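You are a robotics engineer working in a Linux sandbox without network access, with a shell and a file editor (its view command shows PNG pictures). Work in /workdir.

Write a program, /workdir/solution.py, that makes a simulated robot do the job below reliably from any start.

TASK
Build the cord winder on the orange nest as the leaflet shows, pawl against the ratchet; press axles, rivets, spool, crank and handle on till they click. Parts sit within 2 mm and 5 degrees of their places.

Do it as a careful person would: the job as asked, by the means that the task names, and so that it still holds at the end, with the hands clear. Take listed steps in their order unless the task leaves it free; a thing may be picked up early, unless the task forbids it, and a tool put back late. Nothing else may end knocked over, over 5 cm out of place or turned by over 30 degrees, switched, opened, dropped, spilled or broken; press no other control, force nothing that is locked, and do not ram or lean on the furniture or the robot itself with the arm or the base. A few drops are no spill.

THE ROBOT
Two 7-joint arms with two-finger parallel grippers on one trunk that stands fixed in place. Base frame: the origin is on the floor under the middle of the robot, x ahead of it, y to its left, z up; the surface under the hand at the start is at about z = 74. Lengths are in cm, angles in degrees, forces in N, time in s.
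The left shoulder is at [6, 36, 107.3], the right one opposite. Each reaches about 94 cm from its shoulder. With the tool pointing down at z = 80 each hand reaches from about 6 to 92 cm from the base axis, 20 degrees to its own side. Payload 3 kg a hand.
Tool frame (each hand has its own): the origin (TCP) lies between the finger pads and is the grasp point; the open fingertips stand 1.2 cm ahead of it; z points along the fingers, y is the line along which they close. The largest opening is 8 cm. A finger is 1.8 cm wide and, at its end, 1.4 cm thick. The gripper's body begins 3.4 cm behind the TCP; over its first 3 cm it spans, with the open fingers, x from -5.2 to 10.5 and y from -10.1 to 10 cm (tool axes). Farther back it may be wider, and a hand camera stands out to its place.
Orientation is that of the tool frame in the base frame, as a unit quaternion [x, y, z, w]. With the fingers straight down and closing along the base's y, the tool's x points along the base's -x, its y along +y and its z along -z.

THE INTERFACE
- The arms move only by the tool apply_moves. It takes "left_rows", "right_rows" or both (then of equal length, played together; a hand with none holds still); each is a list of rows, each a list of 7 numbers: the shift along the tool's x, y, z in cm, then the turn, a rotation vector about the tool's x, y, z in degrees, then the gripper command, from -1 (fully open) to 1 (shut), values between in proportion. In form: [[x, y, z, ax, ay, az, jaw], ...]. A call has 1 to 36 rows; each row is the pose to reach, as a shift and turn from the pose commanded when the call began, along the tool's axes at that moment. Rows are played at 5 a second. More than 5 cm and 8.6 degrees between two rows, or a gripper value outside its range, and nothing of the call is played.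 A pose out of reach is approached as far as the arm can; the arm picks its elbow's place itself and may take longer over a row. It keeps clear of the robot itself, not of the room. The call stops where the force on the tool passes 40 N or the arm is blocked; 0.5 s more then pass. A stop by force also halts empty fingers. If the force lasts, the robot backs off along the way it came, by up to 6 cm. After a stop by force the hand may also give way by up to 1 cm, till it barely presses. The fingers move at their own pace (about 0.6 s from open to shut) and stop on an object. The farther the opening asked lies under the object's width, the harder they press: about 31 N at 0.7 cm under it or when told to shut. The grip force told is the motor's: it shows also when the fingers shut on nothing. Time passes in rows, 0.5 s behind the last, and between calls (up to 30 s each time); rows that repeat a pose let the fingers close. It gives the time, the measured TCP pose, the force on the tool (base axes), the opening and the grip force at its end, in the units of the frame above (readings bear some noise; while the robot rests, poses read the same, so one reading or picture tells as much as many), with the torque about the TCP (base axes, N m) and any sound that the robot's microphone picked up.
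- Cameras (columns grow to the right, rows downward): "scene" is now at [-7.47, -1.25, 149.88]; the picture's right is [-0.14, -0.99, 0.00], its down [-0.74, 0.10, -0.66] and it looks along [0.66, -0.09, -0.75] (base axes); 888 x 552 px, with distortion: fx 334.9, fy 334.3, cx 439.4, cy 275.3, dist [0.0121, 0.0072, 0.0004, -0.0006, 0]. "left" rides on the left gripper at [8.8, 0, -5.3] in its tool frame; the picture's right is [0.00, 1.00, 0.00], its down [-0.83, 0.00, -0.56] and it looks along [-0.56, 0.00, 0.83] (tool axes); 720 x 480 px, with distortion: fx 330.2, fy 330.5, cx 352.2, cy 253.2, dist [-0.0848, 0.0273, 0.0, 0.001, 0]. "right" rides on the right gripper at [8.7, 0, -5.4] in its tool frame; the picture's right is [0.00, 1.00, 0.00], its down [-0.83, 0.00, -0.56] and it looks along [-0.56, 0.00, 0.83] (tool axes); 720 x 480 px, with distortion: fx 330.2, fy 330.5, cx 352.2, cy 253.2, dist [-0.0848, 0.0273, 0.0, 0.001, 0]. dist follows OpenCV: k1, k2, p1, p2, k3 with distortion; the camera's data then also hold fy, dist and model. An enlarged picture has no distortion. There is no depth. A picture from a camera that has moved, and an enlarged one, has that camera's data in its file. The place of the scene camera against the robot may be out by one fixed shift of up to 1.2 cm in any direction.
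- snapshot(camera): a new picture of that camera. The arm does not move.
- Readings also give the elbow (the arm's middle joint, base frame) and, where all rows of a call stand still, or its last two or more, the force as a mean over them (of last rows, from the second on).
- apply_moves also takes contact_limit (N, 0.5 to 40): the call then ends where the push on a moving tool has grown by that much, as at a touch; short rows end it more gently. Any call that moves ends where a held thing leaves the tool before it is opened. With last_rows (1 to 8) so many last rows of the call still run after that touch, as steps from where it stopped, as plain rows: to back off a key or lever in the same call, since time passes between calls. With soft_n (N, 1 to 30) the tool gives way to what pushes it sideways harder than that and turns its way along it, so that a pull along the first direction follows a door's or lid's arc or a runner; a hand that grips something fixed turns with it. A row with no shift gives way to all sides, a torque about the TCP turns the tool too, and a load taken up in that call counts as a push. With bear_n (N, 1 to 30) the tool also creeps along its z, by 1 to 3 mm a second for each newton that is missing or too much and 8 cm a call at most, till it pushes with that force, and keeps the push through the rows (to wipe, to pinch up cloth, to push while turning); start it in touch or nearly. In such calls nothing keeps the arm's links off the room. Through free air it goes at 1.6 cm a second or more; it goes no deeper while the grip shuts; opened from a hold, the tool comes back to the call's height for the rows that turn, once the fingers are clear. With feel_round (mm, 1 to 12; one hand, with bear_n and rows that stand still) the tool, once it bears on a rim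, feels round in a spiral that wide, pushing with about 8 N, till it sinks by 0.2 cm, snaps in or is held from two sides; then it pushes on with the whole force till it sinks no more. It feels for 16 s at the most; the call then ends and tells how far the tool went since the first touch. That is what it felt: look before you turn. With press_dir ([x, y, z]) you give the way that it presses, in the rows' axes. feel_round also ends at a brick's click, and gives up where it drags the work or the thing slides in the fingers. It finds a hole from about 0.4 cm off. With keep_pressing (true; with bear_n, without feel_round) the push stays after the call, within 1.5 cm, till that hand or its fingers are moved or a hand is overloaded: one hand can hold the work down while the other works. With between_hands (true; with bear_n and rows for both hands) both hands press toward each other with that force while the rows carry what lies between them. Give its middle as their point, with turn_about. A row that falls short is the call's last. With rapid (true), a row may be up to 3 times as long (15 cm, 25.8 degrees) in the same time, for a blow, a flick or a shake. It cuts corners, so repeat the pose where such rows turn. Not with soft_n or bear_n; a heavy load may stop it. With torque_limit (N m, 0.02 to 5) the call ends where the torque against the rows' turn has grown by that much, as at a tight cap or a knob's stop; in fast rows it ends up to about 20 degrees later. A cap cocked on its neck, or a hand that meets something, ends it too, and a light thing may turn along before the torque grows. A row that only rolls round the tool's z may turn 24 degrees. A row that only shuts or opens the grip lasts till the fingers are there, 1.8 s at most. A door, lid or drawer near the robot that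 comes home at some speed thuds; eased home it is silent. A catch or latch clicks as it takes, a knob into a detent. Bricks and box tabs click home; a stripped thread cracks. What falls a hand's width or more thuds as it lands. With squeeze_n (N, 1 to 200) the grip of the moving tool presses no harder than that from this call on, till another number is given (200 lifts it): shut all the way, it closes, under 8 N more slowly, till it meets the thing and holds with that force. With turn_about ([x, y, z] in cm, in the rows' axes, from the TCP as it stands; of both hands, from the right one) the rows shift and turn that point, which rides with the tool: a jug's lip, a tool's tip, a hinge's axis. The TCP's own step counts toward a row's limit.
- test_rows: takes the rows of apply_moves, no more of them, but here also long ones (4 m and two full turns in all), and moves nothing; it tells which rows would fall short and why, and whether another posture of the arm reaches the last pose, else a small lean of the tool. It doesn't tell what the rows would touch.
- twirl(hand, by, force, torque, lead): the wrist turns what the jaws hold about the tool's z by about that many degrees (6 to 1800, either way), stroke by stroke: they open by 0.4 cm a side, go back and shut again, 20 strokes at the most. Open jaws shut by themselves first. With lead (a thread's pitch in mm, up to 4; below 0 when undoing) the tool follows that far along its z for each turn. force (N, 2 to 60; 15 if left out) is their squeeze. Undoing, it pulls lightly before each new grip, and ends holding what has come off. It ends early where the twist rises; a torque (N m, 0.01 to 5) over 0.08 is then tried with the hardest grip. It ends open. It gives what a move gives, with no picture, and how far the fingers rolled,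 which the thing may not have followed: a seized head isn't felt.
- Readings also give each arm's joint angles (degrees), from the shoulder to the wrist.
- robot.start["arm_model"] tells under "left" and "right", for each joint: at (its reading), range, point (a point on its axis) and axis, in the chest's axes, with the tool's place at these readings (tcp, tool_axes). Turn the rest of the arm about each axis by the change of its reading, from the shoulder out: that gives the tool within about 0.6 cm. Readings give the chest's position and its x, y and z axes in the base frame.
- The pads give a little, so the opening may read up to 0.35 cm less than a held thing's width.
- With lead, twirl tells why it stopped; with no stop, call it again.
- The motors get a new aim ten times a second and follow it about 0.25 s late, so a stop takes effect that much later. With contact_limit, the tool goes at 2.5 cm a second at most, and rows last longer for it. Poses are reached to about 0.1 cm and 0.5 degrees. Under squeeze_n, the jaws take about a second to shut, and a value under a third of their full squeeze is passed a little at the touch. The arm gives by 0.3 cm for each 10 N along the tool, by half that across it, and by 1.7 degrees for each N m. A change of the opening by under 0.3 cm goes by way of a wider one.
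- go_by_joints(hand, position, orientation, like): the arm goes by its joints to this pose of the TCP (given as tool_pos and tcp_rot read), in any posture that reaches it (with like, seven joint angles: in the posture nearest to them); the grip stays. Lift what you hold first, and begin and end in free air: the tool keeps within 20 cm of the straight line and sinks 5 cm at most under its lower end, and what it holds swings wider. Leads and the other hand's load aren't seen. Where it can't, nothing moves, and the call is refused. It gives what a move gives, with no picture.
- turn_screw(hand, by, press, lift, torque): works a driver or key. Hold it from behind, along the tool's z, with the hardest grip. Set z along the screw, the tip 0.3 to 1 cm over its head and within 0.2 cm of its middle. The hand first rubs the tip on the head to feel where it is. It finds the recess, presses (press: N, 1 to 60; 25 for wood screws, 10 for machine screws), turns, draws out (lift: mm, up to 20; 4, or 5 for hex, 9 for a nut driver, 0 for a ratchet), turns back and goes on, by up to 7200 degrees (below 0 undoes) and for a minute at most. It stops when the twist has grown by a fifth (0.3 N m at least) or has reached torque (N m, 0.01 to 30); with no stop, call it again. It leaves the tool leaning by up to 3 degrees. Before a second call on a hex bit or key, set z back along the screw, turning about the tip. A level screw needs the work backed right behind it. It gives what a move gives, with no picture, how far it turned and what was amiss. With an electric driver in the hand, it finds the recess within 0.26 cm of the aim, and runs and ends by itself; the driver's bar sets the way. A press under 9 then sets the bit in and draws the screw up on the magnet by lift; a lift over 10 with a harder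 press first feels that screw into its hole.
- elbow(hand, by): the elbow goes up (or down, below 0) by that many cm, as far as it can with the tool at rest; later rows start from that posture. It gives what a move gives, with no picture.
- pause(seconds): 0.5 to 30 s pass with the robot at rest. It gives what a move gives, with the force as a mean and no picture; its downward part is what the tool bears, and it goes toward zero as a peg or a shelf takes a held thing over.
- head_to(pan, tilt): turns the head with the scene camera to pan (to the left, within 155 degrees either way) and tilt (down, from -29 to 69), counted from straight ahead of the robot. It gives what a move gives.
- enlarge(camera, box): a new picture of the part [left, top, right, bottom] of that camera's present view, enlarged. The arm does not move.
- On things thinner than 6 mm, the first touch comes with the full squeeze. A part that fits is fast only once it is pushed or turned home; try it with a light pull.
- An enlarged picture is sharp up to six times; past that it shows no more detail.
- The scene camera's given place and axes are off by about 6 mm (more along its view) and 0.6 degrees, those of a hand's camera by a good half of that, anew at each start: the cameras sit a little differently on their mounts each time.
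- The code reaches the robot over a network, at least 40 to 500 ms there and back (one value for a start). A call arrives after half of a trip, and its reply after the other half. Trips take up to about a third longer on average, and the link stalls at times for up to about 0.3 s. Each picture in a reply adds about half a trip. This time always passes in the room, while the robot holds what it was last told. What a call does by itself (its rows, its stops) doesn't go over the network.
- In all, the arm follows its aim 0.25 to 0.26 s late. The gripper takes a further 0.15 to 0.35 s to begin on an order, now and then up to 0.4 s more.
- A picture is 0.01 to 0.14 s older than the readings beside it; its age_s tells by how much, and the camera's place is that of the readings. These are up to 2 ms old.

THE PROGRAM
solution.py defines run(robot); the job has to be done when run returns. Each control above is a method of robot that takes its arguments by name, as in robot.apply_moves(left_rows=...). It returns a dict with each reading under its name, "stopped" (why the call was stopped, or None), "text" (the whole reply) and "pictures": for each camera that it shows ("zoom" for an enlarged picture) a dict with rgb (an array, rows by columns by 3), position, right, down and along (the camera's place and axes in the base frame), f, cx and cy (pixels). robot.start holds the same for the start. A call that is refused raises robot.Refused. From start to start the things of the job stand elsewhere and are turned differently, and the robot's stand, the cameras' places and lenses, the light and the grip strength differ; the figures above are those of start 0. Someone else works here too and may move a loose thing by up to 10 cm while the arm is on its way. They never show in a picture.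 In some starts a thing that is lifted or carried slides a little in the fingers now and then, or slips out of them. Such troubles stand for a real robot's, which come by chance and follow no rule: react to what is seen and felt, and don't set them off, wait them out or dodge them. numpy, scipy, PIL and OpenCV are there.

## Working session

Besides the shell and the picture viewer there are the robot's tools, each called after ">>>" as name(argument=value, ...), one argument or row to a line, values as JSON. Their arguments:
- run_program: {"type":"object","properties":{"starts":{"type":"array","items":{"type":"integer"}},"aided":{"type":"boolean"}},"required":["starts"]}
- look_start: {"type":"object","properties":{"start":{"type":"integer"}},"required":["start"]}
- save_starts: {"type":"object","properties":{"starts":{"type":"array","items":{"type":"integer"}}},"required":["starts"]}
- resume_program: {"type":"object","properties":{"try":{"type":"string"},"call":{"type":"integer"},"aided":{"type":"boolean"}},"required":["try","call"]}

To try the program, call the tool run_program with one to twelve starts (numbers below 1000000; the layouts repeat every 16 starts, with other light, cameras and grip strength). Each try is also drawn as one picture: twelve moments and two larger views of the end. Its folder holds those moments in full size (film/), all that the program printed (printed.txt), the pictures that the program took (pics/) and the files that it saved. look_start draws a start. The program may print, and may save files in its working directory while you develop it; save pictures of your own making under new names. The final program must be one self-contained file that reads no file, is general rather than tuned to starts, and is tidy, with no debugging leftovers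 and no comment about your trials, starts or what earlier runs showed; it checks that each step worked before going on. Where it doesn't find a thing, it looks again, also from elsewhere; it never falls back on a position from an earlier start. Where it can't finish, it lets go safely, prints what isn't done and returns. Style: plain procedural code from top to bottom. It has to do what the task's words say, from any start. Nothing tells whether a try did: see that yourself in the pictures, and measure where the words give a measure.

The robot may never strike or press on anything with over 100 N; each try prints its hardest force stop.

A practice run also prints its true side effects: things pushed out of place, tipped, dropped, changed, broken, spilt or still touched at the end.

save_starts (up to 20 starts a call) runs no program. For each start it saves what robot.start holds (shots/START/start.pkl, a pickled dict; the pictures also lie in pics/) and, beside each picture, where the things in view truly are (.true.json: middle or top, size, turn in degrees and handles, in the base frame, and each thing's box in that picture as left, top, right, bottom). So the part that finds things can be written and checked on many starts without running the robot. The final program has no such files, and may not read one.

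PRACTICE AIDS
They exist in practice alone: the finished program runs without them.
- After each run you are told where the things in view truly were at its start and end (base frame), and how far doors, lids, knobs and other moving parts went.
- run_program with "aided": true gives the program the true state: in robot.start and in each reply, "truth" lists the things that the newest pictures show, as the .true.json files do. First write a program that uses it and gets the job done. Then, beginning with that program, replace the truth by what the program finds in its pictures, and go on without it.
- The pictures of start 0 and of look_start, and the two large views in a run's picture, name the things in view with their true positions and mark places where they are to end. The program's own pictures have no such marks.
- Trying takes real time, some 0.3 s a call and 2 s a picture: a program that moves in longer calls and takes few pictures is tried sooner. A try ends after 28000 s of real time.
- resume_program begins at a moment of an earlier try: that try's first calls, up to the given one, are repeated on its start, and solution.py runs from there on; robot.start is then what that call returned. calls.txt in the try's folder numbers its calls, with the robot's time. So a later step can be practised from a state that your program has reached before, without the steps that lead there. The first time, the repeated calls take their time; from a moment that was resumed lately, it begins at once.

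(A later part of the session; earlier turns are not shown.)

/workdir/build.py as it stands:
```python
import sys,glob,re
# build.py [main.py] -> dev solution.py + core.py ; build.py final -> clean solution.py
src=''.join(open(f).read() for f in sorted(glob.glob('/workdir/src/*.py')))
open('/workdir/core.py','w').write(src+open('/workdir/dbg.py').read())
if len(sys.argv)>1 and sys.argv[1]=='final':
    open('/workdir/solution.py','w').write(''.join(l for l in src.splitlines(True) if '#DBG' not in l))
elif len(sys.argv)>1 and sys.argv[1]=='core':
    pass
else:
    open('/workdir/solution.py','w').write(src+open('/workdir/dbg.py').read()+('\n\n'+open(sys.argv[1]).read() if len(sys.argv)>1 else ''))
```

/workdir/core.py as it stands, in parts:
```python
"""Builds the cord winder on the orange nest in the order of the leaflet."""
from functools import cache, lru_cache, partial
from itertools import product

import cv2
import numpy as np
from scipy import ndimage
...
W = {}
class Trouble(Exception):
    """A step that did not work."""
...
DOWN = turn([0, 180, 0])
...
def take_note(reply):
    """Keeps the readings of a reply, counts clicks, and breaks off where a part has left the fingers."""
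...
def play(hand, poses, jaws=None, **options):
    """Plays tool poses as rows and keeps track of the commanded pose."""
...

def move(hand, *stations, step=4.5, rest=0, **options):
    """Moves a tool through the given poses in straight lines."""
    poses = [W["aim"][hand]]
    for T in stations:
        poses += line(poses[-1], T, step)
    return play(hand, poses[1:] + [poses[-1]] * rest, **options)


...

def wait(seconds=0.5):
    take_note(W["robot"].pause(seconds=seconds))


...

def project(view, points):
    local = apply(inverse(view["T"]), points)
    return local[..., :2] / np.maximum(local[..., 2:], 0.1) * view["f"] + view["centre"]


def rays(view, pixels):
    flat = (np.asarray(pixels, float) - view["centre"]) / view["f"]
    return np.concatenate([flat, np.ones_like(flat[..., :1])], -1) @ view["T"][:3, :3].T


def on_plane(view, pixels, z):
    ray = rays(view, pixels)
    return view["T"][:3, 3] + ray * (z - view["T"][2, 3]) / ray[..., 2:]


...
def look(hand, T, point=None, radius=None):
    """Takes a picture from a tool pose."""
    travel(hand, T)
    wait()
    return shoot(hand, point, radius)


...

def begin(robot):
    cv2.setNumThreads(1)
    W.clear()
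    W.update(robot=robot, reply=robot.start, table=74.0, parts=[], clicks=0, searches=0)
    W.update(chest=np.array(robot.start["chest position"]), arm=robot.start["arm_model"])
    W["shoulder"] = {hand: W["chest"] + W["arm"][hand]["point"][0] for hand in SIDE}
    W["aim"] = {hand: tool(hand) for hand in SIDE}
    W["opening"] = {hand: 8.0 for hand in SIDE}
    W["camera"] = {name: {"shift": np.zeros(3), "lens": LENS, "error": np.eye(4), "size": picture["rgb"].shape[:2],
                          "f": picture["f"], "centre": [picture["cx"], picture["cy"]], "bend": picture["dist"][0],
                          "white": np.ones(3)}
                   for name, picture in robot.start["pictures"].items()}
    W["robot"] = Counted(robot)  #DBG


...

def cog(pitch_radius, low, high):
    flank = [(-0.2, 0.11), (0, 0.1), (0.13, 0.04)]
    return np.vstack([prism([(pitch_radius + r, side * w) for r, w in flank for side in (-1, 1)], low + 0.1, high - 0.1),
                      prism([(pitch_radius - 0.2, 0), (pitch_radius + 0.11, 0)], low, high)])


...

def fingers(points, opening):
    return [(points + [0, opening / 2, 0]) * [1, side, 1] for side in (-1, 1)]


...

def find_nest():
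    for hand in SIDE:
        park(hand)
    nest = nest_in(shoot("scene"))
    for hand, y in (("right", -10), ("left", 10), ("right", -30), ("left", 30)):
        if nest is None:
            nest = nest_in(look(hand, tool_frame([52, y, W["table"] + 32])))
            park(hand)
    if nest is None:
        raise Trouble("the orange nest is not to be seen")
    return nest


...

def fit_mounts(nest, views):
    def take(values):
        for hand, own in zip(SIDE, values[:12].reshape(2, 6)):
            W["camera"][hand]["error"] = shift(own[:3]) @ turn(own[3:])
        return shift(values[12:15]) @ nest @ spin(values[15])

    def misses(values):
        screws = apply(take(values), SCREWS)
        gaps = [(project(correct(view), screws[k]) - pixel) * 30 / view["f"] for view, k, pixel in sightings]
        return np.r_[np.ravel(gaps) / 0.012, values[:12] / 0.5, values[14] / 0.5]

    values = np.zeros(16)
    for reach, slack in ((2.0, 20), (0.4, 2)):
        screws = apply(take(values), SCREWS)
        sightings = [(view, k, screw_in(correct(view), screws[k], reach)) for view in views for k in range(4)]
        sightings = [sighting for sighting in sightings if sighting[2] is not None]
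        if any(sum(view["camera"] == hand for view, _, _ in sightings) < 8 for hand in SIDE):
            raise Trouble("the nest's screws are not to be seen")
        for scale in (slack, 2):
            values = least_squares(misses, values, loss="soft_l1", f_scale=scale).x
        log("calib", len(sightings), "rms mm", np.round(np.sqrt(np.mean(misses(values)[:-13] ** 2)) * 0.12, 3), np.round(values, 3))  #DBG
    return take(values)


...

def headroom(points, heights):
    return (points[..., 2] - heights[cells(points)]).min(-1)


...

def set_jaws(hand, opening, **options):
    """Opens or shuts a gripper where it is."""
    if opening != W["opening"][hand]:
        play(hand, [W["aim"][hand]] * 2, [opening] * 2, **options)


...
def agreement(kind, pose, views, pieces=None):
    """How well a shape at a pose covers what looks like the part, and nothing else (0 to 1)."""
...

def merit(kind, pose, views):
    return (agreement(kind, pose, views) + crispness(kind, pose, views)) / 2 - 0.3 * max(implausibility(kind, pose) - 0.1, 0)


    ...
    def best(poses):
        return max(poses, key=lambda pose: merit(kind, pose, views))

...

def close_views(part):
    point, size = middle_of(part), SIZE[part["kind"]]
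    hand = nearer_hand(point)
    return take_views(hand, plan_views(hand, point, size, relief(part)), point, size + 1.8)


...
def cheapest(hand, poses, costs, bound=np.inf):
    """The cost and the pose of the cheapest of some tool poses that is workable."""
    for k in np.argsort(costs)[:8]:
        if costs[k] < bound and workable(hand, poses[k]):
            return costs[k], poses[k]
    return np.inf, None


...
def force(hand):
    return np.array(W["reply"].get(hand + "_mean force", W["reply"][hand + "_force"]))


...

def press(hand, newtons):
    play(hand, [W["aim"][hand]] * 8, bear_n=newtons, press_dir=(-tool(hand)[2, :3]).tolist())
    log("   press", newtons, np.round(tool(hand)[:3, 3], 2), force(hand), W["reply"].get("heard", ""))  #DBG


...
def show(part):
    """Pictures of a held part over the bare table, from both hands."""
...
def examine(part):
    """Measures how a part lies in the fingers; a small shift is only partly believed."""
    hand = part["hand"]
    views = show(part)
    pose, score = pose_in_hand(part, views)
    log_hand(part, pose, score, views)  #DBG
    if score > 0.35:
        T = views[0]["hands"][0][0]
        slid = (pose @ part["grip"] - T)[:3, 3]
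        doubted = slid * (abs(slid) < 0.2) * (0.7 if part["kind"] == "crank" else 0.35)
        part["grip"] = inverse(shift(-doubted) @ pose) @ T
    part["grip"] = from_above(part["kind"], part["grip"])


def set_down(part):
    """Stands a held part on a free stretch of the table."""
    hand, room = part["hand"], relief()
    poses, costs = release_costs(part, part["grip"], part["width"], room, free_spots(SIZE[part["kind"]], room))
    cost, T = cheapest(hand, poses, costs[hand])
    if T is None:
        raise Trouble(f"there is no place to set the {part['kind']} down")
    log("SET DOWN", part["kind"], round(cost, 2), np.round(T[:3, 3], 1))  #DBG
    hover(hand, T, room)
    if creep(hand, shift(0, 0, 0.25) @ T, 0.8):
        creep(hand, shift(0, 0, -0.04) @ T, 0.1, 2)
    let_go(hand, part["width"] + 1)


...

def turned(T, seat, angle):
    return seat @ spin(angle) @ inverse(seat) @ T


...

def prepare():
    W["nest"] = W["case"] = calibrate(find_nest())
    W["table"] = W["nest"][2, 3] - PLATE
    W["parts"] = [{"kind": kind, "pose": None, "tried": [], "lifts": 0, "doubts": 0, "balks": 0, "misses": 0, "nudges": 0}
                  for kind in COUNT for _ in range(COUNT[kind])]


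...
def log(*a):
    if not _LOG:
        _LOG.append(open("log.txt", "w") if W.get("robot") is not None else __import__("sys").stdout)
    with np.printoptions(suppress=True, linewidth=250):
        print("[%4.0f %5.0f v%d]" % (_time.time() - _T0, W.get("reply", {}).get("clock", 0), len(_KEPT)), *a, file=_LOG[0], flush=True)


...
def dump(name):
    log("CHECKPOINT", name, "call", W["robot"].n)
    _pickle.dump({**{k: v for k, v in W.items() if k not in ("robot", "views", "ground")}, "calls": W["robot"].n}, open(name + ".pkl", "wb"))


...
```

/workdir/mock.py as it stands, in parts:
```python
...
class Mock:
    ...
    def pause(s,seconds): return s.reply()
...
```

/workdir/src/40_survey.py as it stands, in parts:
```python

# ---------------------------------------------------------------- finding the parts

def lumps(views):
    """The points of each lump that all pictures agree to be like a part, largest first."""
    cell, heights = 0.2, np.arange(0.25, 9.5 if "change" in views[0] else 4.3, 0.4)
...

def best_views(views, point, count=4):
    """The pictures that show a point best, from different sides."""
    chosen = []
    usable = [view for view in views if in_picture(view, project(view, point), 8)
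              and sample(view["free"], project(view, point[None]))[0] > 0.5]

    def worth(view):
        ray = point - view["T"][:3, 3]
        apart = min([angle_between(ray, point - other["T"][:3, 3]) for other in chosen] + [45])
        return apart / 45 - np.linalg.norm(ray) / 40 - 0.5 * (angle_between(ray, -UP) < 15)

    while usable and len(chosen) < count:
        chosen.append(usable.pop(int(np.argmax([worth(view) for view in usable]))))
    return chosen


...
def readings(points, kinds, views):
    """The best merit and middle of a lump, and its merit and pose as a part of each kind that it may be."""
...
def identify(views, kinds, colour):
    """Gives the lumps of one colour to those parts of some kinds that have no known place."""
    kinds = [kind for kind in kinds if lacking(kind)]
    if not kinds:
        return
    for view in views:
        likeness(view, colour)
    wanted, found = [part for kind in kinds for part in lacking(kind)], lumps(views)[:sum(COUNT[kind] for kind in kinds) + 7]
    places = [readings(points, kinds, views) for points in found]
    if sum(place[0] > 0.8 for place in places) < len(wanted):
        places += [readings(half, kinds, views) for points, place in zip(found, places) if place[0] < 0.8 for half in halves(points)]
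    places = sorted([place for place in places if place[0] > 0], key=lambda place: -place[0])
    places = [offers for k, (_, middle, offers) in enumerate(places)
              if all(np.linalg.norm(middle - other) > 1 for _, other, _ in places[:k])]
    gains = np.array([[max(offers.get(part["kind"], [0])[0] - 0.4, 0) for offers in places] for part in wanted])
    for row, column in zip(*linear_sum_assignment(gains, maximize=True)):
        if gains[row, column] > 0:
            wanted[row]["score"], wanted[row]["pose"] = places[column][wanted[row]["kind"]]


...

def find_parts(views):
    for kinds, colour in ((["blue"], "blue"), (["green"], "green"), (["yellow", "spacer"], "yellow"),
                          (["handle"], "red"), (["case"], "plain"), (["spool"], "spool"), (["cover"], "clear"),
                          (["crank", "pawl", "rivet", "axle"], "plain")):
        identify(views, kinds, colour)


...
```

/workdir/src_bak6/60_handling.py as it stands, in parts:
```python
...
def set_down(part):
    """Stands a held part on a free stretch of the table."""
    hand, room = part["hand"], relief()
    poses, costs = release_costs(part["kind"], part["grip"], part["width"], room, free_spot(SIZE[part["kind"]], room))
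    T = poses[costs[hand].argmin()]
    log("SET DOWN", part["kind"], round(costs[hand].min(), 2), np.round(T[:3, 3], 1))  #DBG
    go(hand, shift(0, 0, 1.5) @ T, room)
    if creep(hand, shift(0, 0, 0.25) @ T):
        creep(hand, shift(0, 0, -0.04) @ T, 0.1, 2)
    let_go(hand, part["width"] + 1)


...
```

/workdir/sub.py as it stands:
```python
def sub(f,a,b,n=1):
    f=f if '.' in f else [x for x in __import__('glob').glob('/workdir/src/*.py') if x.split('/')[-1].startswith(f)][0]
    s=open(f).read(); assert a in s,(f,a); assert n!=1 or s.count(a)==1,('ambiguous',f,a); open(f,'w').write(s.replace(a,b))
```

```bash
cd /workdir && python3 build.py final && cp solution.py /tmp/final.py && python3 -m pyflakes /tmp/final.py; python3 - <<'E'
import ast,re,collections
s=open('/tmp/final.py').read(); t=ast.parse(s)
names=collections.Counter(re.findall(r'\w+',s))
for n in t.body:
    ids=[n.name] if isinstance(n,(ast.FunctionDef,ast.ClassDef)) else [x.id for a in getattr(n,'targets',[]) for x in ast.walk(a) if isinstance(x,ast.Name)] if isinstance(n,ast.Assign) else [a.asname or a.name for a in n.names] if isinstance(n,(ast.Import,ast.ImportFrom)) else []
    for i in ids:
        if names[i]<2: print('unused',i)
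funcs={n.name:n for n in t.body if isinstance(n,ast.FunctionDef)}
calls=collections.defaultdict(list)
for n in ast.walk(t):
    if isinstance(n,ast.Call) and isinstance(n.func,ast.Name) and n.func.id in funcs: calls[n.func.id].append(n)
for f,n in funcs.items():
    args=[a.arg for a in n.args.args]; nd=len(n.args.defaults)
    for k,a in enumerate(args):
        if k>=len(args)-nd and not any(len(c.args)>k or any(w.arg==a for w in c.keywords) for c in calls[f]): print('default never overridden',f,a)
    for a in n.args.kwonlyargs:
        if not any(any(w.arg==a.arg for w in c.keywords) for c in calls[f]): print('kwonly unused',f,a.arg)
    loads={x.id for x in ast.walk(n) if isinstance(x,ast.Name) and isinstance(x.ctx,ast.Load)}
    for x in {x.id for x in ast.walk(n) if isinstance(x,ast.Name) and isinstance(x.ctx,ast.Store)}|set(args):
        if x not in loads and x!='_': print('unused local',f,x)
    if not ast.get_docstring(n): print('nodoc',f,end='; ')
print()
for k in set(re.findall(r'"(\w+)"',s)):
    if len(re.findall(r'\b%s\b'%k,s))<2: print('once',k,end='; ')
print(); print(len(s.splitlines()),collections.Counter(min(len(l)//10*10,150) for l in s.splitlines() if len(l)>=120))
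E
awk 'length>130{print FILENAME":"FNR": "$0}' src/*.py | grep -v "#DBG" | cut -c5-
```

```text
unused run
nodoc unit; nodoc shift; nodoc spin; nodoc inverse; nodoc rotation_of; nodoc angle_between; nodoc heading; nodoc wrap; nodoc reachable; nodoc held; nodoc width_of; kwonly unused move rest
nodoc joints_of; default never overridden wait seconds
nodoc wait; nodoc project; nodoc rays; nodoc on_plane; nodoc in_picture; nodoc begin; nodoc rod; nodoc prism; nodoc block; nodoc teeth; nodoc cog; nodoc fingers; nodoc gripper_skin; nodoc middle_of; nodoc tilt_of; nodoc orange; nodoc find_nest; nodoc fit_mounts; nodoc ramp; nodoc headroom; nodoc gap_between; nodoc merit; nodoc nearer_hand; nodoc close_views; nodoc fine_patches; default never overridden best_views count
nodoc lacking; nodoc find_parts; nodoc spins; nodoc force; nodoc press; nodoc holds; nodoc on_nest; unused local examine hand
unused local set_down cost
nodoc shifted; nodoc turned; nodoc the; nodoc near_seat; nodoc loose_parts; nodoc hands_clear; nodoc prepare; nodoc run; 
once _force; once _grip_width; once _rows; once snap; once scene; once heard; once arm_model; once dist; once valid; once _tcp_rot; once _tool_pos; once tool_axes; once soft_l1; 
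2324 Counter({120: 57, 130: 16})
30_see.py:100:                       [np.maximum(ramp(-teal / usual, -0.55, 0.25), dark), np.maximum(ramp(-shade, -0.67, 0.2), ramp(shade, 1.3, 0.1)),
30_see.py:159:     W["leaflet"] = [apply(board @ turn([-LEAFLET_LEAN, 0, 0]), block((x, x + 11), (-0.2, 1), (0, 9))) for x in (-22, -11, 0, 11)] \
35_fit.py:10: LYING = {"case": [], "cover": [], "crank": [(25, -90), (90, -9), (90, -171), (162, 90)], "pawl": [(90, 35), (90, -157), (170, 118)]}
35_fit.py:179:     ways = [sorted((shift(point) @ attitude @ shift(-MIDDLE[kind]) for attitude in way), key=lambda pose: -agreement(kind, pose, views))
40_survey.py:84:         places += [readings(half, kinds, views) for points, place in zip(found, places) if place[0] < 0.8 for half in halves(points)]
50_grips.py:129:         cost += 0.8 * ((np.linalg.norm(offset[:, :3, 3], axis=1) < 0.35) & (abs(offset[:, 1, 1]) > 0.94) & (offset[:, 2, 2] > 0.98))
60_handling.py:153:                   for x in np.arange(-0.6, 0.7, 0.2) for z in np.arange(-0.2, 1.7, 0.2)), key=lambda pose: coverage(kind, pose, rough))
60_handling.py:252:                 cost, start = cheapest(hand, T, costs[hand] - 2 * length + 0.5 * end * pose[:3, 0] @ W["board"][:3, 1], best["cost"])
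60_handling.py:268:                 met = body[(abs(body[:, 1] - aside - touching.mean()) < np.ptp(touching) / 2 + 0.1) & (body[:, 2] > height - 0.25)]
60_handling.py:294:             gain = 4 * min(space[cells(middle + away * length)] - SIZE[part["kind"]], 2.5) + np.cos(np.radians(angle) + 2 * part["nudges"])
70_assembly.py:250:         plan = seat is not None and (plan_direct(lined, seat, room) or plan_shifting(lined, room, 6) or plan_handover(lined, seat, room))
python3.13: No module named pyflakes
```

```bash
cd /workdir && awk 'length>120{print FILENAME":"FNR":"$0}' src/*.py | grep -v "#DBG" | sed 's/^src\/\(..\)[a-z_]*.py/\1/'
```

```text
15:30:    return np.vstack([prism([(pitch_radius + r, side * w) for r, w in flank for side in (-1, 1)], low + 0.1, high - 0.1),
15:122:                                                           [(-0.15, TIP), (0.15, TIP)]]) for y in np.linspace(0, 1.42, 6)],
30:34:    rgb = view["rgb"] if out["f"] > 0.6 * view["f"] else cv2.GaussianBlur(view["rgb"], (0, 0), 0.4 * view["f"] / out["f"])
30:42:    """What each pixel would show without the parts sought, which pixels are hidden, and which show parts of a colour."""
30:60:        paint(hidden, view, [side for piece in FINGER[1:] for side in fingers(piece, opening)] + body, frame, 1, grow + 2)
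30:83:    red, green, blue = cv2.split(cv2.GaussianBlur(view["rgb"], (0, 0), 0.6) * np.float32(W["camera"][view["camera"]]["white"]))
30:100:                      [np.maximum(ramp(-teal / usual, -0.55, 0.25), dark), np.maximum(ramp(-shade, -0.67, 0.2), ramp(shade, 1.3, 0.1)),
30:106:    maps["spool"] = np.maximum(maps["red"], np.where(labels == TRAY, np.maximum(ramp(shade, 1.15, 0.2), -0.2), maps["plain"]))
30:107:    maps["yellow"] = np.where(labels == ORANGE, np.maximum(maps["yellow"], ramp(lemon, 0.26, 0.08) * 0.5), maps["yellow"])
30:115:    view.update(like=np.float32(like * ~hidden), free=np.float32(~hidden), open=~hidden & (labels != TRAY) & (labels != ORANGE))
30:153:            columns = (evidence * ((behind > 0) & (behind < 2))).sum(0) - (evidence * ((behind < 0) & (behind > -1))).sum(0)
30:159:    W["leaflet"] = [apply(board @ turn([-LEAFLET_LEAN, 0, 0]), block((x, x + 11), (-0.2, 1), (0, 9))) for x in (-22, -11, 0, 11)] \
35:10:LYING = {"case": [], "cover": [], "crank": [(25, -90), (90, -9), (90, -171), (162, 90)], "pawl": [(90, 35), (90, -157), (170, 118)]}
35:38:    along = np.interp((np.arange(count) + 0.5) / count * lengths.sum(), np.r_[0, np.cumsum(lengths)], np.arange(len(runs) + 1))
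35:77:                outward = np.c_[normals, -(normals * (pixels - view["centre"])).sum(1) / view["f"]] @ view["T"][:3, :3].T
35:123:    return (agreement(kind, pose, views) + crispness(kind, pose, views)) / 2 - 0.3 * max(implausibility(kind, pose) - 0.1, 0)
35:175:    """The likely poses of a part whose middle is near a point: one that stands upright, and the best for each way to lie."""
35:179:    ways = [sorted((shift(point) @ attitude @ shift(-MIDDLE[kind]) for attitude in way), key=lambda pose: -agreement(kind, pose, views))
37:130:        wave += (np.clip(shade, -2, 2) * (sample(hidden, project(view, ring)) == 0)) @ np.exp(14j * (angles - np.pi / 2))
37:131:    return pose @ spin(max(np.arange(8) * PITCH["yellow"], key=lambda angle: np.real(wave * np.exp(-14j * np.radians(angle)))))
37:139:    """The pose of a part near its last known place, where it may also hang on a shaft, and the worst picture's agreement."""
37:149:    rests = abs(apply(resting, SKIN[kind]) - apply(pose, SKIN[kind]))[:, 2].max() < 0.25 and implausibility(kind, resting) < 0.1
40:81:    wanted, found = [part for kind in kinds for part in lacking(kind)], lumps(views)[:sum(COUNT[kind] for kind in kinds) + 7]
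40:84:        places += [readings(half, kinds, views) for points, place in zip(found, places) if place[0] < 0.8 for half in halves(points)]
40:100:                                         (12, 32, 180, -12), (12, 10, 180, -12), (-6, 10, 180, -12), (-6, 32, 180, -12)):
40:117:VOLUME = {"case": (30, 400), "cover": (60, 900), "blue": (5, 80), "green": (4, 60), "yellow": (5, 60), "spacer": (0.09, 5),
40:118:          "spool": (10, 120), "handle": (1, 20), "crank": (1.5, 40), "pawl": (0.2, 9), "rivet": (0.09, 6), "axle": (0.09, 6)}
50:25:TURN_STEP = {"blue": PITCH["blue"], "green": PITCH["green"], "yellow": 180, "case": 360, "cover": 360, "pawl": 360, "crank": 360}
50:53:                        cost = 0.5 / min(length, 1.4) + 0.1 * np.hypot(*at) + 0.05 * abs(z.mean() - 0.3) + 0.2 * abs(x.mean())
50:54:                        cost = min(cost, 1.8 + cost / 9) + 1.2 * (length < min(0.25, 0.8 * (high - low))) + 4 * abs(aside)
50:59:        grips.append({"G": spins(ANY) @ G, "width": HEIGHT[kind] + 0.04, "cost": 2 + depth + 4 * abs(aside), "firm": False})
50:129:        cost += 0.8 * ((np.linalg.norm(offset[:, :3, 3], axis=1) < 0.35) & (abs(offset[:, 1, 1]) > 0.94) & (offset[:, 2, 2] > 0.98))
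50:147:    """The grips of a part that leave room for the gripper's corners, with the least that each can cost, the cheapest first."""
50:217:    """The tool poses for letting a part go at some spots, and their costs for each hand; the same way twice costs more."""
50:223:    cost = cost + np.repeat(0.4 * np.arange(3) + (np.linalg.norm((spots - middle_of(part))[:, :2], axis=1) < 2.5), len(ANY))
50:242:            grip["release"] = min(release_pose(kind, G, grip["width"])[0] for G in grip["G"][::24 if kind in ROUND else 6])
50:277:                rows[hand] += [(cost, G, grip["width"]) for cost, G, fits in zip(costs, grip["G"], fits_hand(kind, grip)) if fits]
50:320:            joints = [posture(name, pose @ G @ shift(0, 0, -back), 14) for name, G in ((hand, own), (OTHER[hand], other))
60:17:        if play(hand, [shift(lag) @ station], contact_limit=limit)["stopped"] or np.linalg.norm(force(hand) - free) > limit + 1.5:
60:24:    """Lowers a tool toward a pose, giving way sideways, till it bears on something; tells how much too high it stays."""
60:139:    insides = [view["like"][paint(np.zeros(view["like"].shape, np.uint8), view, SHAPE[kind], pose, 1) > 0] for view in views]
60:153:                  for x in np.arange(-0.6, 0.7, 0.2) for z in np.arange(-0.2, 1.7, 0.2)), key=lambda pose: coverage(kind, pose, rough))
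60:159:    poses = [fit_teeth(kind, fit(kind, pose, fine, FINE, freedom, True), fine, freedom) for pose, freedom in zip(poses, freedoms)]
60:163:    doubts = np.interp(swung, [0, 0.2, 30], [0, 0.25, 0.3] if kind in SLIM else [0, 0.1 if kind == "pawl" else 0.03, 0.12])
60:238:        ways = np.array(list(product((5.5, 6.8), (1.2, 1.45), (0, -15, 15, -28, 28), (10, 14, 17, 20, 23, 26, -30, -34, -38, -43),
60:241:                                 wrap(heading(pose) + 90, 180) + yaw + 180 * (pitch < 0), pitch) @ shift(0, 0, depth - TIP)
60:243:        costs = {hand: cost + abs(ways[:, 2]) / 25 + ways[:, 0] / 3 - ways[:, 4] for hand, cost in seat_costs(T, 0, room).items()}
60:252:                cost, start = cheapest(hand, T, costs[hand] - 2 * length + 0.5 * end * pose[:3, 0] @ W["board"][:3, 1], best["cost"])
60:254:                    best = dict(cost=cost, hand=hand, T=start, length=length, away=away, after=partial(swung_cover, pose, end))
60:259:    """Poses of the shut fingertips for a push along x on points that rest on z = 0, without riding up, and their costs."""
60:267:            for aside in (-touching.min(), -touching.max(), -touching.mean(), 0.3 - touching.min(), -0.3 - touching.max()):
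60:268:                met = body[(abs(body[:, 1] - aside - touching.mean()) < np.ptp(touching) / 2 + 0.1) & (body[:, 2] > height - 0.25)]
60:294:            gain = 4 * min(space[cells(middle + away * length)] - SIZE[part["kind"]], 2.5) + np.cos(np.radians(angle) + 2 * part["nudges"])
60:298:                    best = dict(cost=cost, hand=hand, T=start, length=length, away=away, after=partial(shifted, pose, away))
70:5:# Each step with its seat in the frame of the case, and the height over the seat at which a part meets its hole or shaft.
70:8:    + [("spacer", (*BOSSES[k], 2.53)) for k in (1, 3)] + [("cover", (0, 0, 1.0))] + [("rivet", (*at, 2.7)) for at in POSTS] \
70:10:ENTRY = {"case": 0.85, "axle": 0.62, "blue": 2.55, "yellow": 2.55, "green": 2.55, "pawl": 2.55, "spacer": 1.25, "cover": 1.55,
70:15:MESHING_TURNS = {"green": PITCH["green"] * np.array([1, -1, 0.3, 1.3, -0.3, -1.3, 0.5, -0.5, 1.5, -0.7, 0.7]), "pawl": [-3, 3]}
70:232:    gaps = [(gap_between(own, apply(other["pose"], SKIN[other["kind"]])), other) for other in loose_parts() if other is not part]
70:234:        if gap + 2 * other["lifts"] < 6 and plan_shifting(other, relief(other), 20) and locate(other, close_views(other)):
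70:250:        plan = seat is not None and (plan_direct(lined, seat, room) or plan_shifting(lined, room, 6) or plan_handover(lined, seat, room))
70:284:               key=lambda part: (not part.get("felt"), part["kind"] == kind, np.linalg.norm(middle_of(part) - seat[:3, 3])))
70:335:    raise Trouble(next((str(trouble) for trouble in troubles[::-1] if trouble), f"the {kind} is lost or does not go in"))
70:341:    W["parts"] = [{"kind": kind, "pose": None, "tried": [], "lifts": 0, "doubts": 0, "balks": 0, "misses": 0, "nudges": 0}
70:347:    for action in [recover] + [lambda part=part: set_down(part) for part in loose_parts() if "hand" in part] + [hands_clear]:
```

```bash
cd /workdir && python3 - <<'E'
from sub import sub
sub('30','"""What each pixel would show without the parts sought, which pixels are hidden, and which show parts of a colour."""','"""What each pixel would show without the parts sought, which are hidden, and which show parts of a colour."""')
sub('35','"""The likely poses of a part whose middle is near a point: one that stands upright, and the best for each way to lie."""','"""The likely poses of a part near a point: one that stands upright, and the best for each way to lie."""')
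sub('37','''"""The pose of a part near its last known place, where it may also hang on a shaft, and the worst picture's agreement."""''','''"""The pose of a part near its last known place, or hanging on its shaft, and how well the worst picture agrees."""''')
sub('50','''"""The grips of a part that leave room for the gripper's corners, with the least that each can cost, the cheapest first."""''','''"""The grips of a part that leave room for the gripper's corners, in the order of the least that each can cost."""''')
sub('50','"""The tool poses for letting a part go at some spots, and their costs for each hand; the same way twice costs more."""','"""The tool poses for letting a part go at some spots, and their costs for each hand."""')
sub('60','"""Lowers a tool toward a pose, giving way sideways, till it bears on something; tells how much too high it stays."""','"""Lowers a tool toward a pose, giving way sideways, till it bears; tells how much too high it stays."""')
sub('60','"""Poses of the shut fingertips for a push along x on points that rest on z = 0, without riding up, and their costs."""','"""Poses of the shut fingertips for a push along x on points that rest on z = 0, and their costs."""')
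sub('70','# Each step with its seat in the frame of the case, and the height over the seat at which a part meets its hole or shaft.\n','# Each step with its seat in the frame of the case.\n')
sub('70','ENTRY = {','# The height over its seat at which a part meets its hole or shaft.\nENTRY = {')
# unused bits
sub('10','def move(hand, *stations, step=4.5, rest=0, **options):','def move(hand, *stations, step=4.5, **options):')
sub('10','play(hand, poses[1:] + [poses[-1]] * rest, **options)','play(hand, poses[1:], **options)')
sub('10','def wait(seconds=0.5):\n    take_note(W["robot"].pause(seconds=seconds))','def wait():\n    """Lets the arms come to rest and takes new readings."""\n    take_note(W["robot"].pause(seconds=0.5))')
sub('40','def best_views(views, point, count=4):\n    """The pictures','def best_views(views, point):\n    """The four pictures')
sub('40','len(chosen) < count','len(chosen) < 4')
sub('60','''    hand = part["hand"]
    views = show(part)
''','''    views = show(part)
''')
sub('60','''    cost, T = cheapest(hand, poses, costs[hand])
    if T is None:
        raise Trouble(f"there is no''','''    T = cheapest(hand, poses, costs[hand])[1]
    if T is None:
        raise Trouble(f"there is no''')
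sub('60','log("SET DOWN", part["kind"], round(cost, 2),','log("SET DOWN", part["kind"], round(costs[hand].min(), 2),')
sub('33','def set_jaws(hand, opening, **options):','def set_jaws(hand, opening):')
sub('33','[opening] * 2, **options)','[opening] * 2)')
sub('40','''            wanted[row]["score"], wanted[row]["pose"] = places[column][wanted[row]["kind"]]
''','''            wanted[row]["pose"] = places[column][wanted[row]["kind"]][1]
            wanted[row]["score"] = places[column][wanted[row]["kind"]][0]  #DBG
''')
s=open('src/40_survey.py').read(); i=s.index('\n\nVOLUME = '); vol=s[i+2:]; s=s[:i]
s=s.replace('finding the parts\n\n','finding the parts\n\n# The least and the most that the lump of a part can measure, in cubic cm.\n'+vol+'\n\n',1)
open('src/40_survey.py','w').write(s)
# docstrings
def doc(f,head,text): sub(f,head+'\n',head+'\n    """'+text+'"""\n')
doc('10','def project(view, points):','The pixels at which a picture shows points.')
doc('10','def rays(view, pixels):','The directions in which pixels look.')
doc('10','def on_plane(view, pixels, z):','The points at a height that pixels show.')
doc('10','def begin(robot):','Notes how the robot stands at the start.')
doc('15','def cog(pitch_radius, low, high):','One tooth of a spur gear, pointing along x.')
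doc('15','def fingers(points, opening):','Points on one finger, placed on both fingers at an opening.')
doc('20','def find_nest():','The rough frame of the nest, from the head or, failing that, from the hands.')
doc('20','def fit_mounts(nest, views):',"Fits the nest's frame and the cameras' mounts to the screws in the pictures.")
doc('33','def headroom(points, heights):','How far the lowest of some points stays over a map of heights.')
doc('35','def merit(kind, pose, views):','How good a reading of the pictures a pose is (up to 1).')
doc('37','def close_views(part):','Pictures of a loose part from three sides.')
doc('40','def find_parts(views):','Looks in some pictures for all parts that have no known place.')
doc('60','def press(hand, newtons):','Presses straight down with a force.')
doc('70','def turned(T, seat, angle):',"A pose turned about a seat's axis.")
doc('70','def prepare():','Finds the nest and lists the parts, whose places are not yet known.')
sub('10','W = {}\n','# All that is known of the robot, its cameras, the bench and the parts.\nW = {}\n')
sub('10','"""Builds the cord winder on the orange nest in the order of the leaflet."""','''"""Builds the cord winder on the orange nest in the order of the leaflet.

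The hand cameras are calibrated on the nest, and the parts are found by fitting their shapes to pictures. Each part is
measured from near, gripped, measured again in the fingers, lowered by feel, pressed till it clicks where it has a
catch, and seen on its seat before the next one is taken. Lengths are in cm, angles in degrees, poses 4 x 4 frames.
"""''')
E
cat > wrapl.py <<'E'
"""Wraps lines over 120 columns inside brackets; checks that the AST is unchanged."""
import ast,glob,io,tokenize,sys
def once(src):
    lines=src.split('\n'); toks=list(tokenize.generate_tokens(io.StringIO(src).readline))
    for n,l in enumerate(lines,1):
        if len(l)<=120 or '#DBG' in l or (n,l) in skip: continue
        stack=[];best=None;prev=None;fs=0
        for t in toks:
            if t.start[0]>n: break
            if t.start[0]==n and prev is not None and prev.end[0]==n and stack and not fs and t.type not in(tokenize.NL,tokenize.NEWLINE) and t.string!='\\':
                col=t.start[1]; ind=stack[-1]+1
                kind=0 if t.string=='for' else 0.3 if prev.string==',' else 0.2 if t.string in('if','else','or','and') else 1 if t.string in '+ - & |'.split() and l[col-1]==' ' and l[t.end[1]]==' ' else 2 if t.string in '@ * /'.split() and l[col-1]==' ' and l[t.end[1]]==' ' else None
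                if kind is not None and col<=121 and ind+len(l)-col<=120 and col-ind>8:
                    c=len(stack)*1.0+kind+abs(col-95)/150
                    if best is None or c<best[0]: best=(c,col,ind)
            if t.type==tokenize.FSTRING_START: fs+=1
            if t.type==tokenize.FSTRING_END: fs-=1
            if t.type==tokenize.OP and t.string in '([{': stack.append(t.start[1])
            if t.type==tokenize.OP and t.string in ')]}': stack.pop()
            prev=t
        if best is None or best[0]>3.2: skip.add((n,l)); print('HAND',l.strip()); continue
        lines[n-1:n]=[l[:best[1]].rstrip(),' '*best[2]+l[best[1]:]]; print('\n'.join(lines[n-1:n+1])) if V else 0
        return '\n'.join(lines)
V=len(sys.argv)>1
for f in sorted(glob.glob('src/*.py')):
    s0=s=open(f).read(); skip=set()
    while (r:=once(s)) is not None: s=r
    assert ast.dump(ast.parse(s))==ast.dump(ast.parse(s0)); open(f,'w').write(s)
E
cp -r src /tmp/src_prewrap; python3 wrapl.py v
```

```text
HAND return np.vstack([prism([(pitch_radius + r, side * w) for r, w in flank for side in (-1, 1)], low + 0.1, high - 0.1),
                                                           [(-0.15, TIP), (0.15, TIP)]])
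                          for y in np.linspace(0, 1.42, 6)],
    rgb = view["rgb"] if out["f"] > 0.6 * view["f"] else cv2.GaussianBlur(view["rgb"], (0, 0),
                                                                          0.4 * view["f"] / out["f"])
        paint(hidden, view, [side for piece in FINGER[1:] for side in fingers(piece, opening)] + body,
              frame, 1, grow + 2)
    red, green, blue = cv2.split(cv2.GaussianBlur(view["rgb"], (0, 0),
                                                  0.6) * np.float32(W["camera"][view["camera"]]["white"]))
                      [np.maximum(ramp(-teal / usual, -0.55, 0.25), dark),
                       np.maximum(ramp(-shade, -0.67, 0.2), ramp(shade, 1.3, 0.1)),
    maps["spool"] = np.maximum(maps["red"],
                               np.where(labels == TRAY, np.maximum(ramp(shade, 1.15, 0.2), -0.2), maps["plain"]))
    maps["yellow"] = np.where(labels == ORANGE, np.maximum(maps["yellow"], ramp(lemon, 0.26, 0.08) * 0.5),
                              maps["yellow"])
    view.update(like=np.float32(like * ~hidden), free=np.float32(~hidden),
                open=~hidden & (labels != TRAY) & (labels != ORANGE))
            columns = (evidence * ((behind > 0) & (behind < 2))).sum(0) - (evidence * ((behind < 0)
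                                                                                       & (behind > -1))).sum(0)
    W["leaflet"] = [apply(board @ turn([-LEAFLET_LEAN, 0, 0]), block((x, x + 11), (-0.2, 1), (0, 9)))
                    for x in (-22, -11, 0, 11)] \
LYING = {"case": [], "cover": [], "crank": [(25, -90), (90, -9), (90, -171), (162, 90)],
         "pawl": [(90, 35), (90, -157), (170, 118)]}
    along = np.interp((np.arange(count) + 0.5) / count * lengths.sum(), np.r_[0, np.cumsum(lengths)],
                      np.arange(len(runs) + 1))
                outward = np.c_[normals,
                                -(normals * (pixels - view["centre"])).sum(1) / view["f"]] @ view["T"][:3, :3].T
    return (agreement(kind, pose, views) + crispness(kind, pose, views)) / 2 - 0.3 * max(implausibility(kind, pose)
                                                                                         - 0.1, 0)
    ways = [sorted((shift(point) @ attitude @ shift(-MIDDLE[kind]) for attitude in way),
                   key=lambda pose: -agreement(kind, pose, views))
        wave += (np.clip(shade, -2,
                         2) * (sample(hidden, project(view, ring)) == 0)) @ np.exp(14j * (angles - np.pi / 2))
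    return pose @ spin(max(np.arange(8) * PITCH["yellow"],
                           key=lambda angle: np.real(wave * np.exp(-14j * np.radians(angle)))))
    rests = abs(apply(resting, SKIN[kind])
                - apply(pose, SKIN[kind]))[:, 2].max() < 0.25 and implausibility(kind, resting) < 0.1
VOLUME = {"case": (30, 400), "cover": (60, 900), "blue": (5, 80), "green": (4, 60), "yellow": (5, 60),
          "spacer": (0.09, 5),
          "spool": (10, 120), "handle": (1, 20), "crank": (1.5, 40), "pawl": (0.2, 9),
          "rivet": (0.09, 6), "axle": (0.09, 6)}
    wanted, found = [part for kind in kinds
                     for part in lacking(kind)], lumps(views)[:sum(COUNT[kind] for kind in kinds) + 7]
        places += [readings(half, kinds, views) for points, place in zip(found, places) if place[0] < 0.8
                   for half in halves(points)]
                                         (12, 32, 180, -12), (12, 10, 180, -12), (-6, 10, 180, -12),
                                         (-6, 32, 180, -12)):
TURN_STEP = {"blue": PITCH["blue"], "green": PITCH["green"], "yellow": 180, "case": 360,
             "cover": 360, "pawl": 360, "crank": 360}
                        cost = 0.5 / min(length, 1.4) + 0.1 * np.hypot(*at) + 0.05 * abs(z.mean()
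                                                                                         - 0.3) + 0.2 * abs(x.mean())
                        cost = min(cost, 1.8
                                   + cost / 9) + 1.2 * (length < min(0.25, 0.8 * (high - low))) + 4 * abs(aside)
        grips.append({"G": spins(ANY) @ G, "width": HEIGHT[kind] + 0.04, "cost": 2 + depth + 4 * abs(aside),
                      "firm": False})
        cost += 0.8 * ((np.linalg.norm(offset[:, :3, 3], axis=1) < 0.35) & (abs(offset[:, 1, 1]) > 0.94)
                       & (offset[:, 2, 2] > 0.98))
    cost = cost + np.repeat(0.4 * np.arange(3) + (np.linalg.norm((spots - middle_of(part))[:, :2], axis=1) < 2.5),
                            len(ANY))
            grip["release"] = min(release_pose(kind, G, grip["width"])[0]
                                  for G in grip["G"][::24 if kind in ROUND else 6])
                rows[hand] += [(cost, G, grip["width"])
                               for cost, G, fits in zip(costs, grip["G"], fits_hand(kind, grip)) if fits]
            joints = [posture(name, pose @ G @ shift(0, 0, -back), 14)
                      for name, G in ((hand, own), (OTHER[hand], other))
        if play(hand, [shift(lag) @ station],
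                contact_limit=limit)["stopped"] or np.linalg.norm(force(hand) - free) > limit + 1.5:
    insides = [view["like"][paint(np.zeros(view["like"].shape, np.uint8), view, SHAPE[kind], pose, 1) > 0]
               for view in views]
                  for x in np.arange(-0.6, 0.7, 0.2) for z in np.arange(-0.2, 1.7, 0.2)),
                 key=lambda pose: coverage(kind, pose, rough))
    poses = [fit_teeth(kind, fit(kind, pose, fine, FINE, freedom, True), fine, freedom)
             for pose, freedom in zip(poses, freedoms)]
    doubts = np.interp(swung, [0, 0.2, 30], [0, 0.25, 0.3] if kind in SLIM
                       else [0, 0.1 if kind == "pawl" else 0.03, 0.12])
HAND ways = np.array(list(product((5.5, 6.8), (1.2, 1.45), (0, -15, 15, -28, 28), (10, 14, 17, 20, 23, 26, -30, -34, -38, -43),
HAND wrap(heading(pose) + 90, 180) + yaw + 180 * (pitch < 0), pitch) @ shift(0, 0, depth - TIP)
        costs = {hand: cost + abs(ways[:, 2]) / 25 + ways[:, 0] / 3 - ways[:, 4]
                 for hand, cost in seat_costs(T, 0, room).items()}
                cost, start = cheapest(hand, T, costs[hand] - 2 * length + 0.5 * end * pose[:3, 0] @ W["board"][:3, 1],
                                       best["cost"])
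                    best = dict(cost=cost, hand=hand, T=start, length=length, away=away,
                                after=partial(swung_cover, pose, end))
            for aside in (-touching.min(), -touching.max(), -touching.mean(), 0.3 - touching.min(),
                          -0.3 - touching.max()):
                met = body[(abs(body[:, 1] - aside - touching.mean()) < np.ptp(touching) / 2 + 0.1)
                           & (body[:, 2] > height - 0.25)]
            gain = 4 * min(space[cells(middle + away * length)] - SIZE[part["kind"]],
                           2.5) + np.cos(np.radians(angle) + 2 * part["nudges"])
                    best = dict(cost=cost, hand=hand, T=start, length=length, away=away,
                                after=partial(shifted, pose, away))
    + [("spacer", (*BOSSES[k], 2.53)) for k in (1, 3)] + [("cover", (0, 0, 1.0))] + [("rivet", (*at, 2.7))
                                                                                     for at in POSTS] \
ENTRY = {"case": 0.85, "axle": 0.62, "blue": 2.55, "yellow": 2.55, "green": 2.55, "pawl": 2.55,
         "spacer": 1.25, "cover": 1.55,
MESHING_TURNS = {"green": PITCH["green"] * np.array([1, -1, 0.3, 1.3, -0.3, -1.3, 0.5, -0.5, 1.5, -0.7, 0.7]),
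                 "pawl": [-3, 3]}
    gaps = [(gap_between(own, apply(other["pose"], SKIN[other["kind"]])), other)
            for other in loose_parts() if other is not part]
        if gap + 2 * other["lifts"] < 6 and plan_shifting(other, relief(other),
                                                          20) and locate(other, close_views(other)):
        plan = seat is not None and (plan_direct(lined, seat, room) or plan_shifting(lined, room, 6)
                                     or plan_handover(lined, seat, room))
               key=lambda part: (not part.get("felt"), part["kind"] == kind,
                                 np.linalg.norm(middle_of(part) - seat[:3, 3])))
    raise Trouble(next((str(trouble) for trouble in troubles[::-1] if trouble),
                       f"the {kind} is lost or does not go in"))
    W["parts"] = [{"kind": kind, "pose": None, "tried": [], "lifts": 0, "doubts": 0, "balks": 0,
                   "misses": 0, "nudges": 0}
    for action in [recover] + [lambda part=part: set_down(part)
                               for part in loose_parts() if "hand" in part] + [hands_clear]:
```

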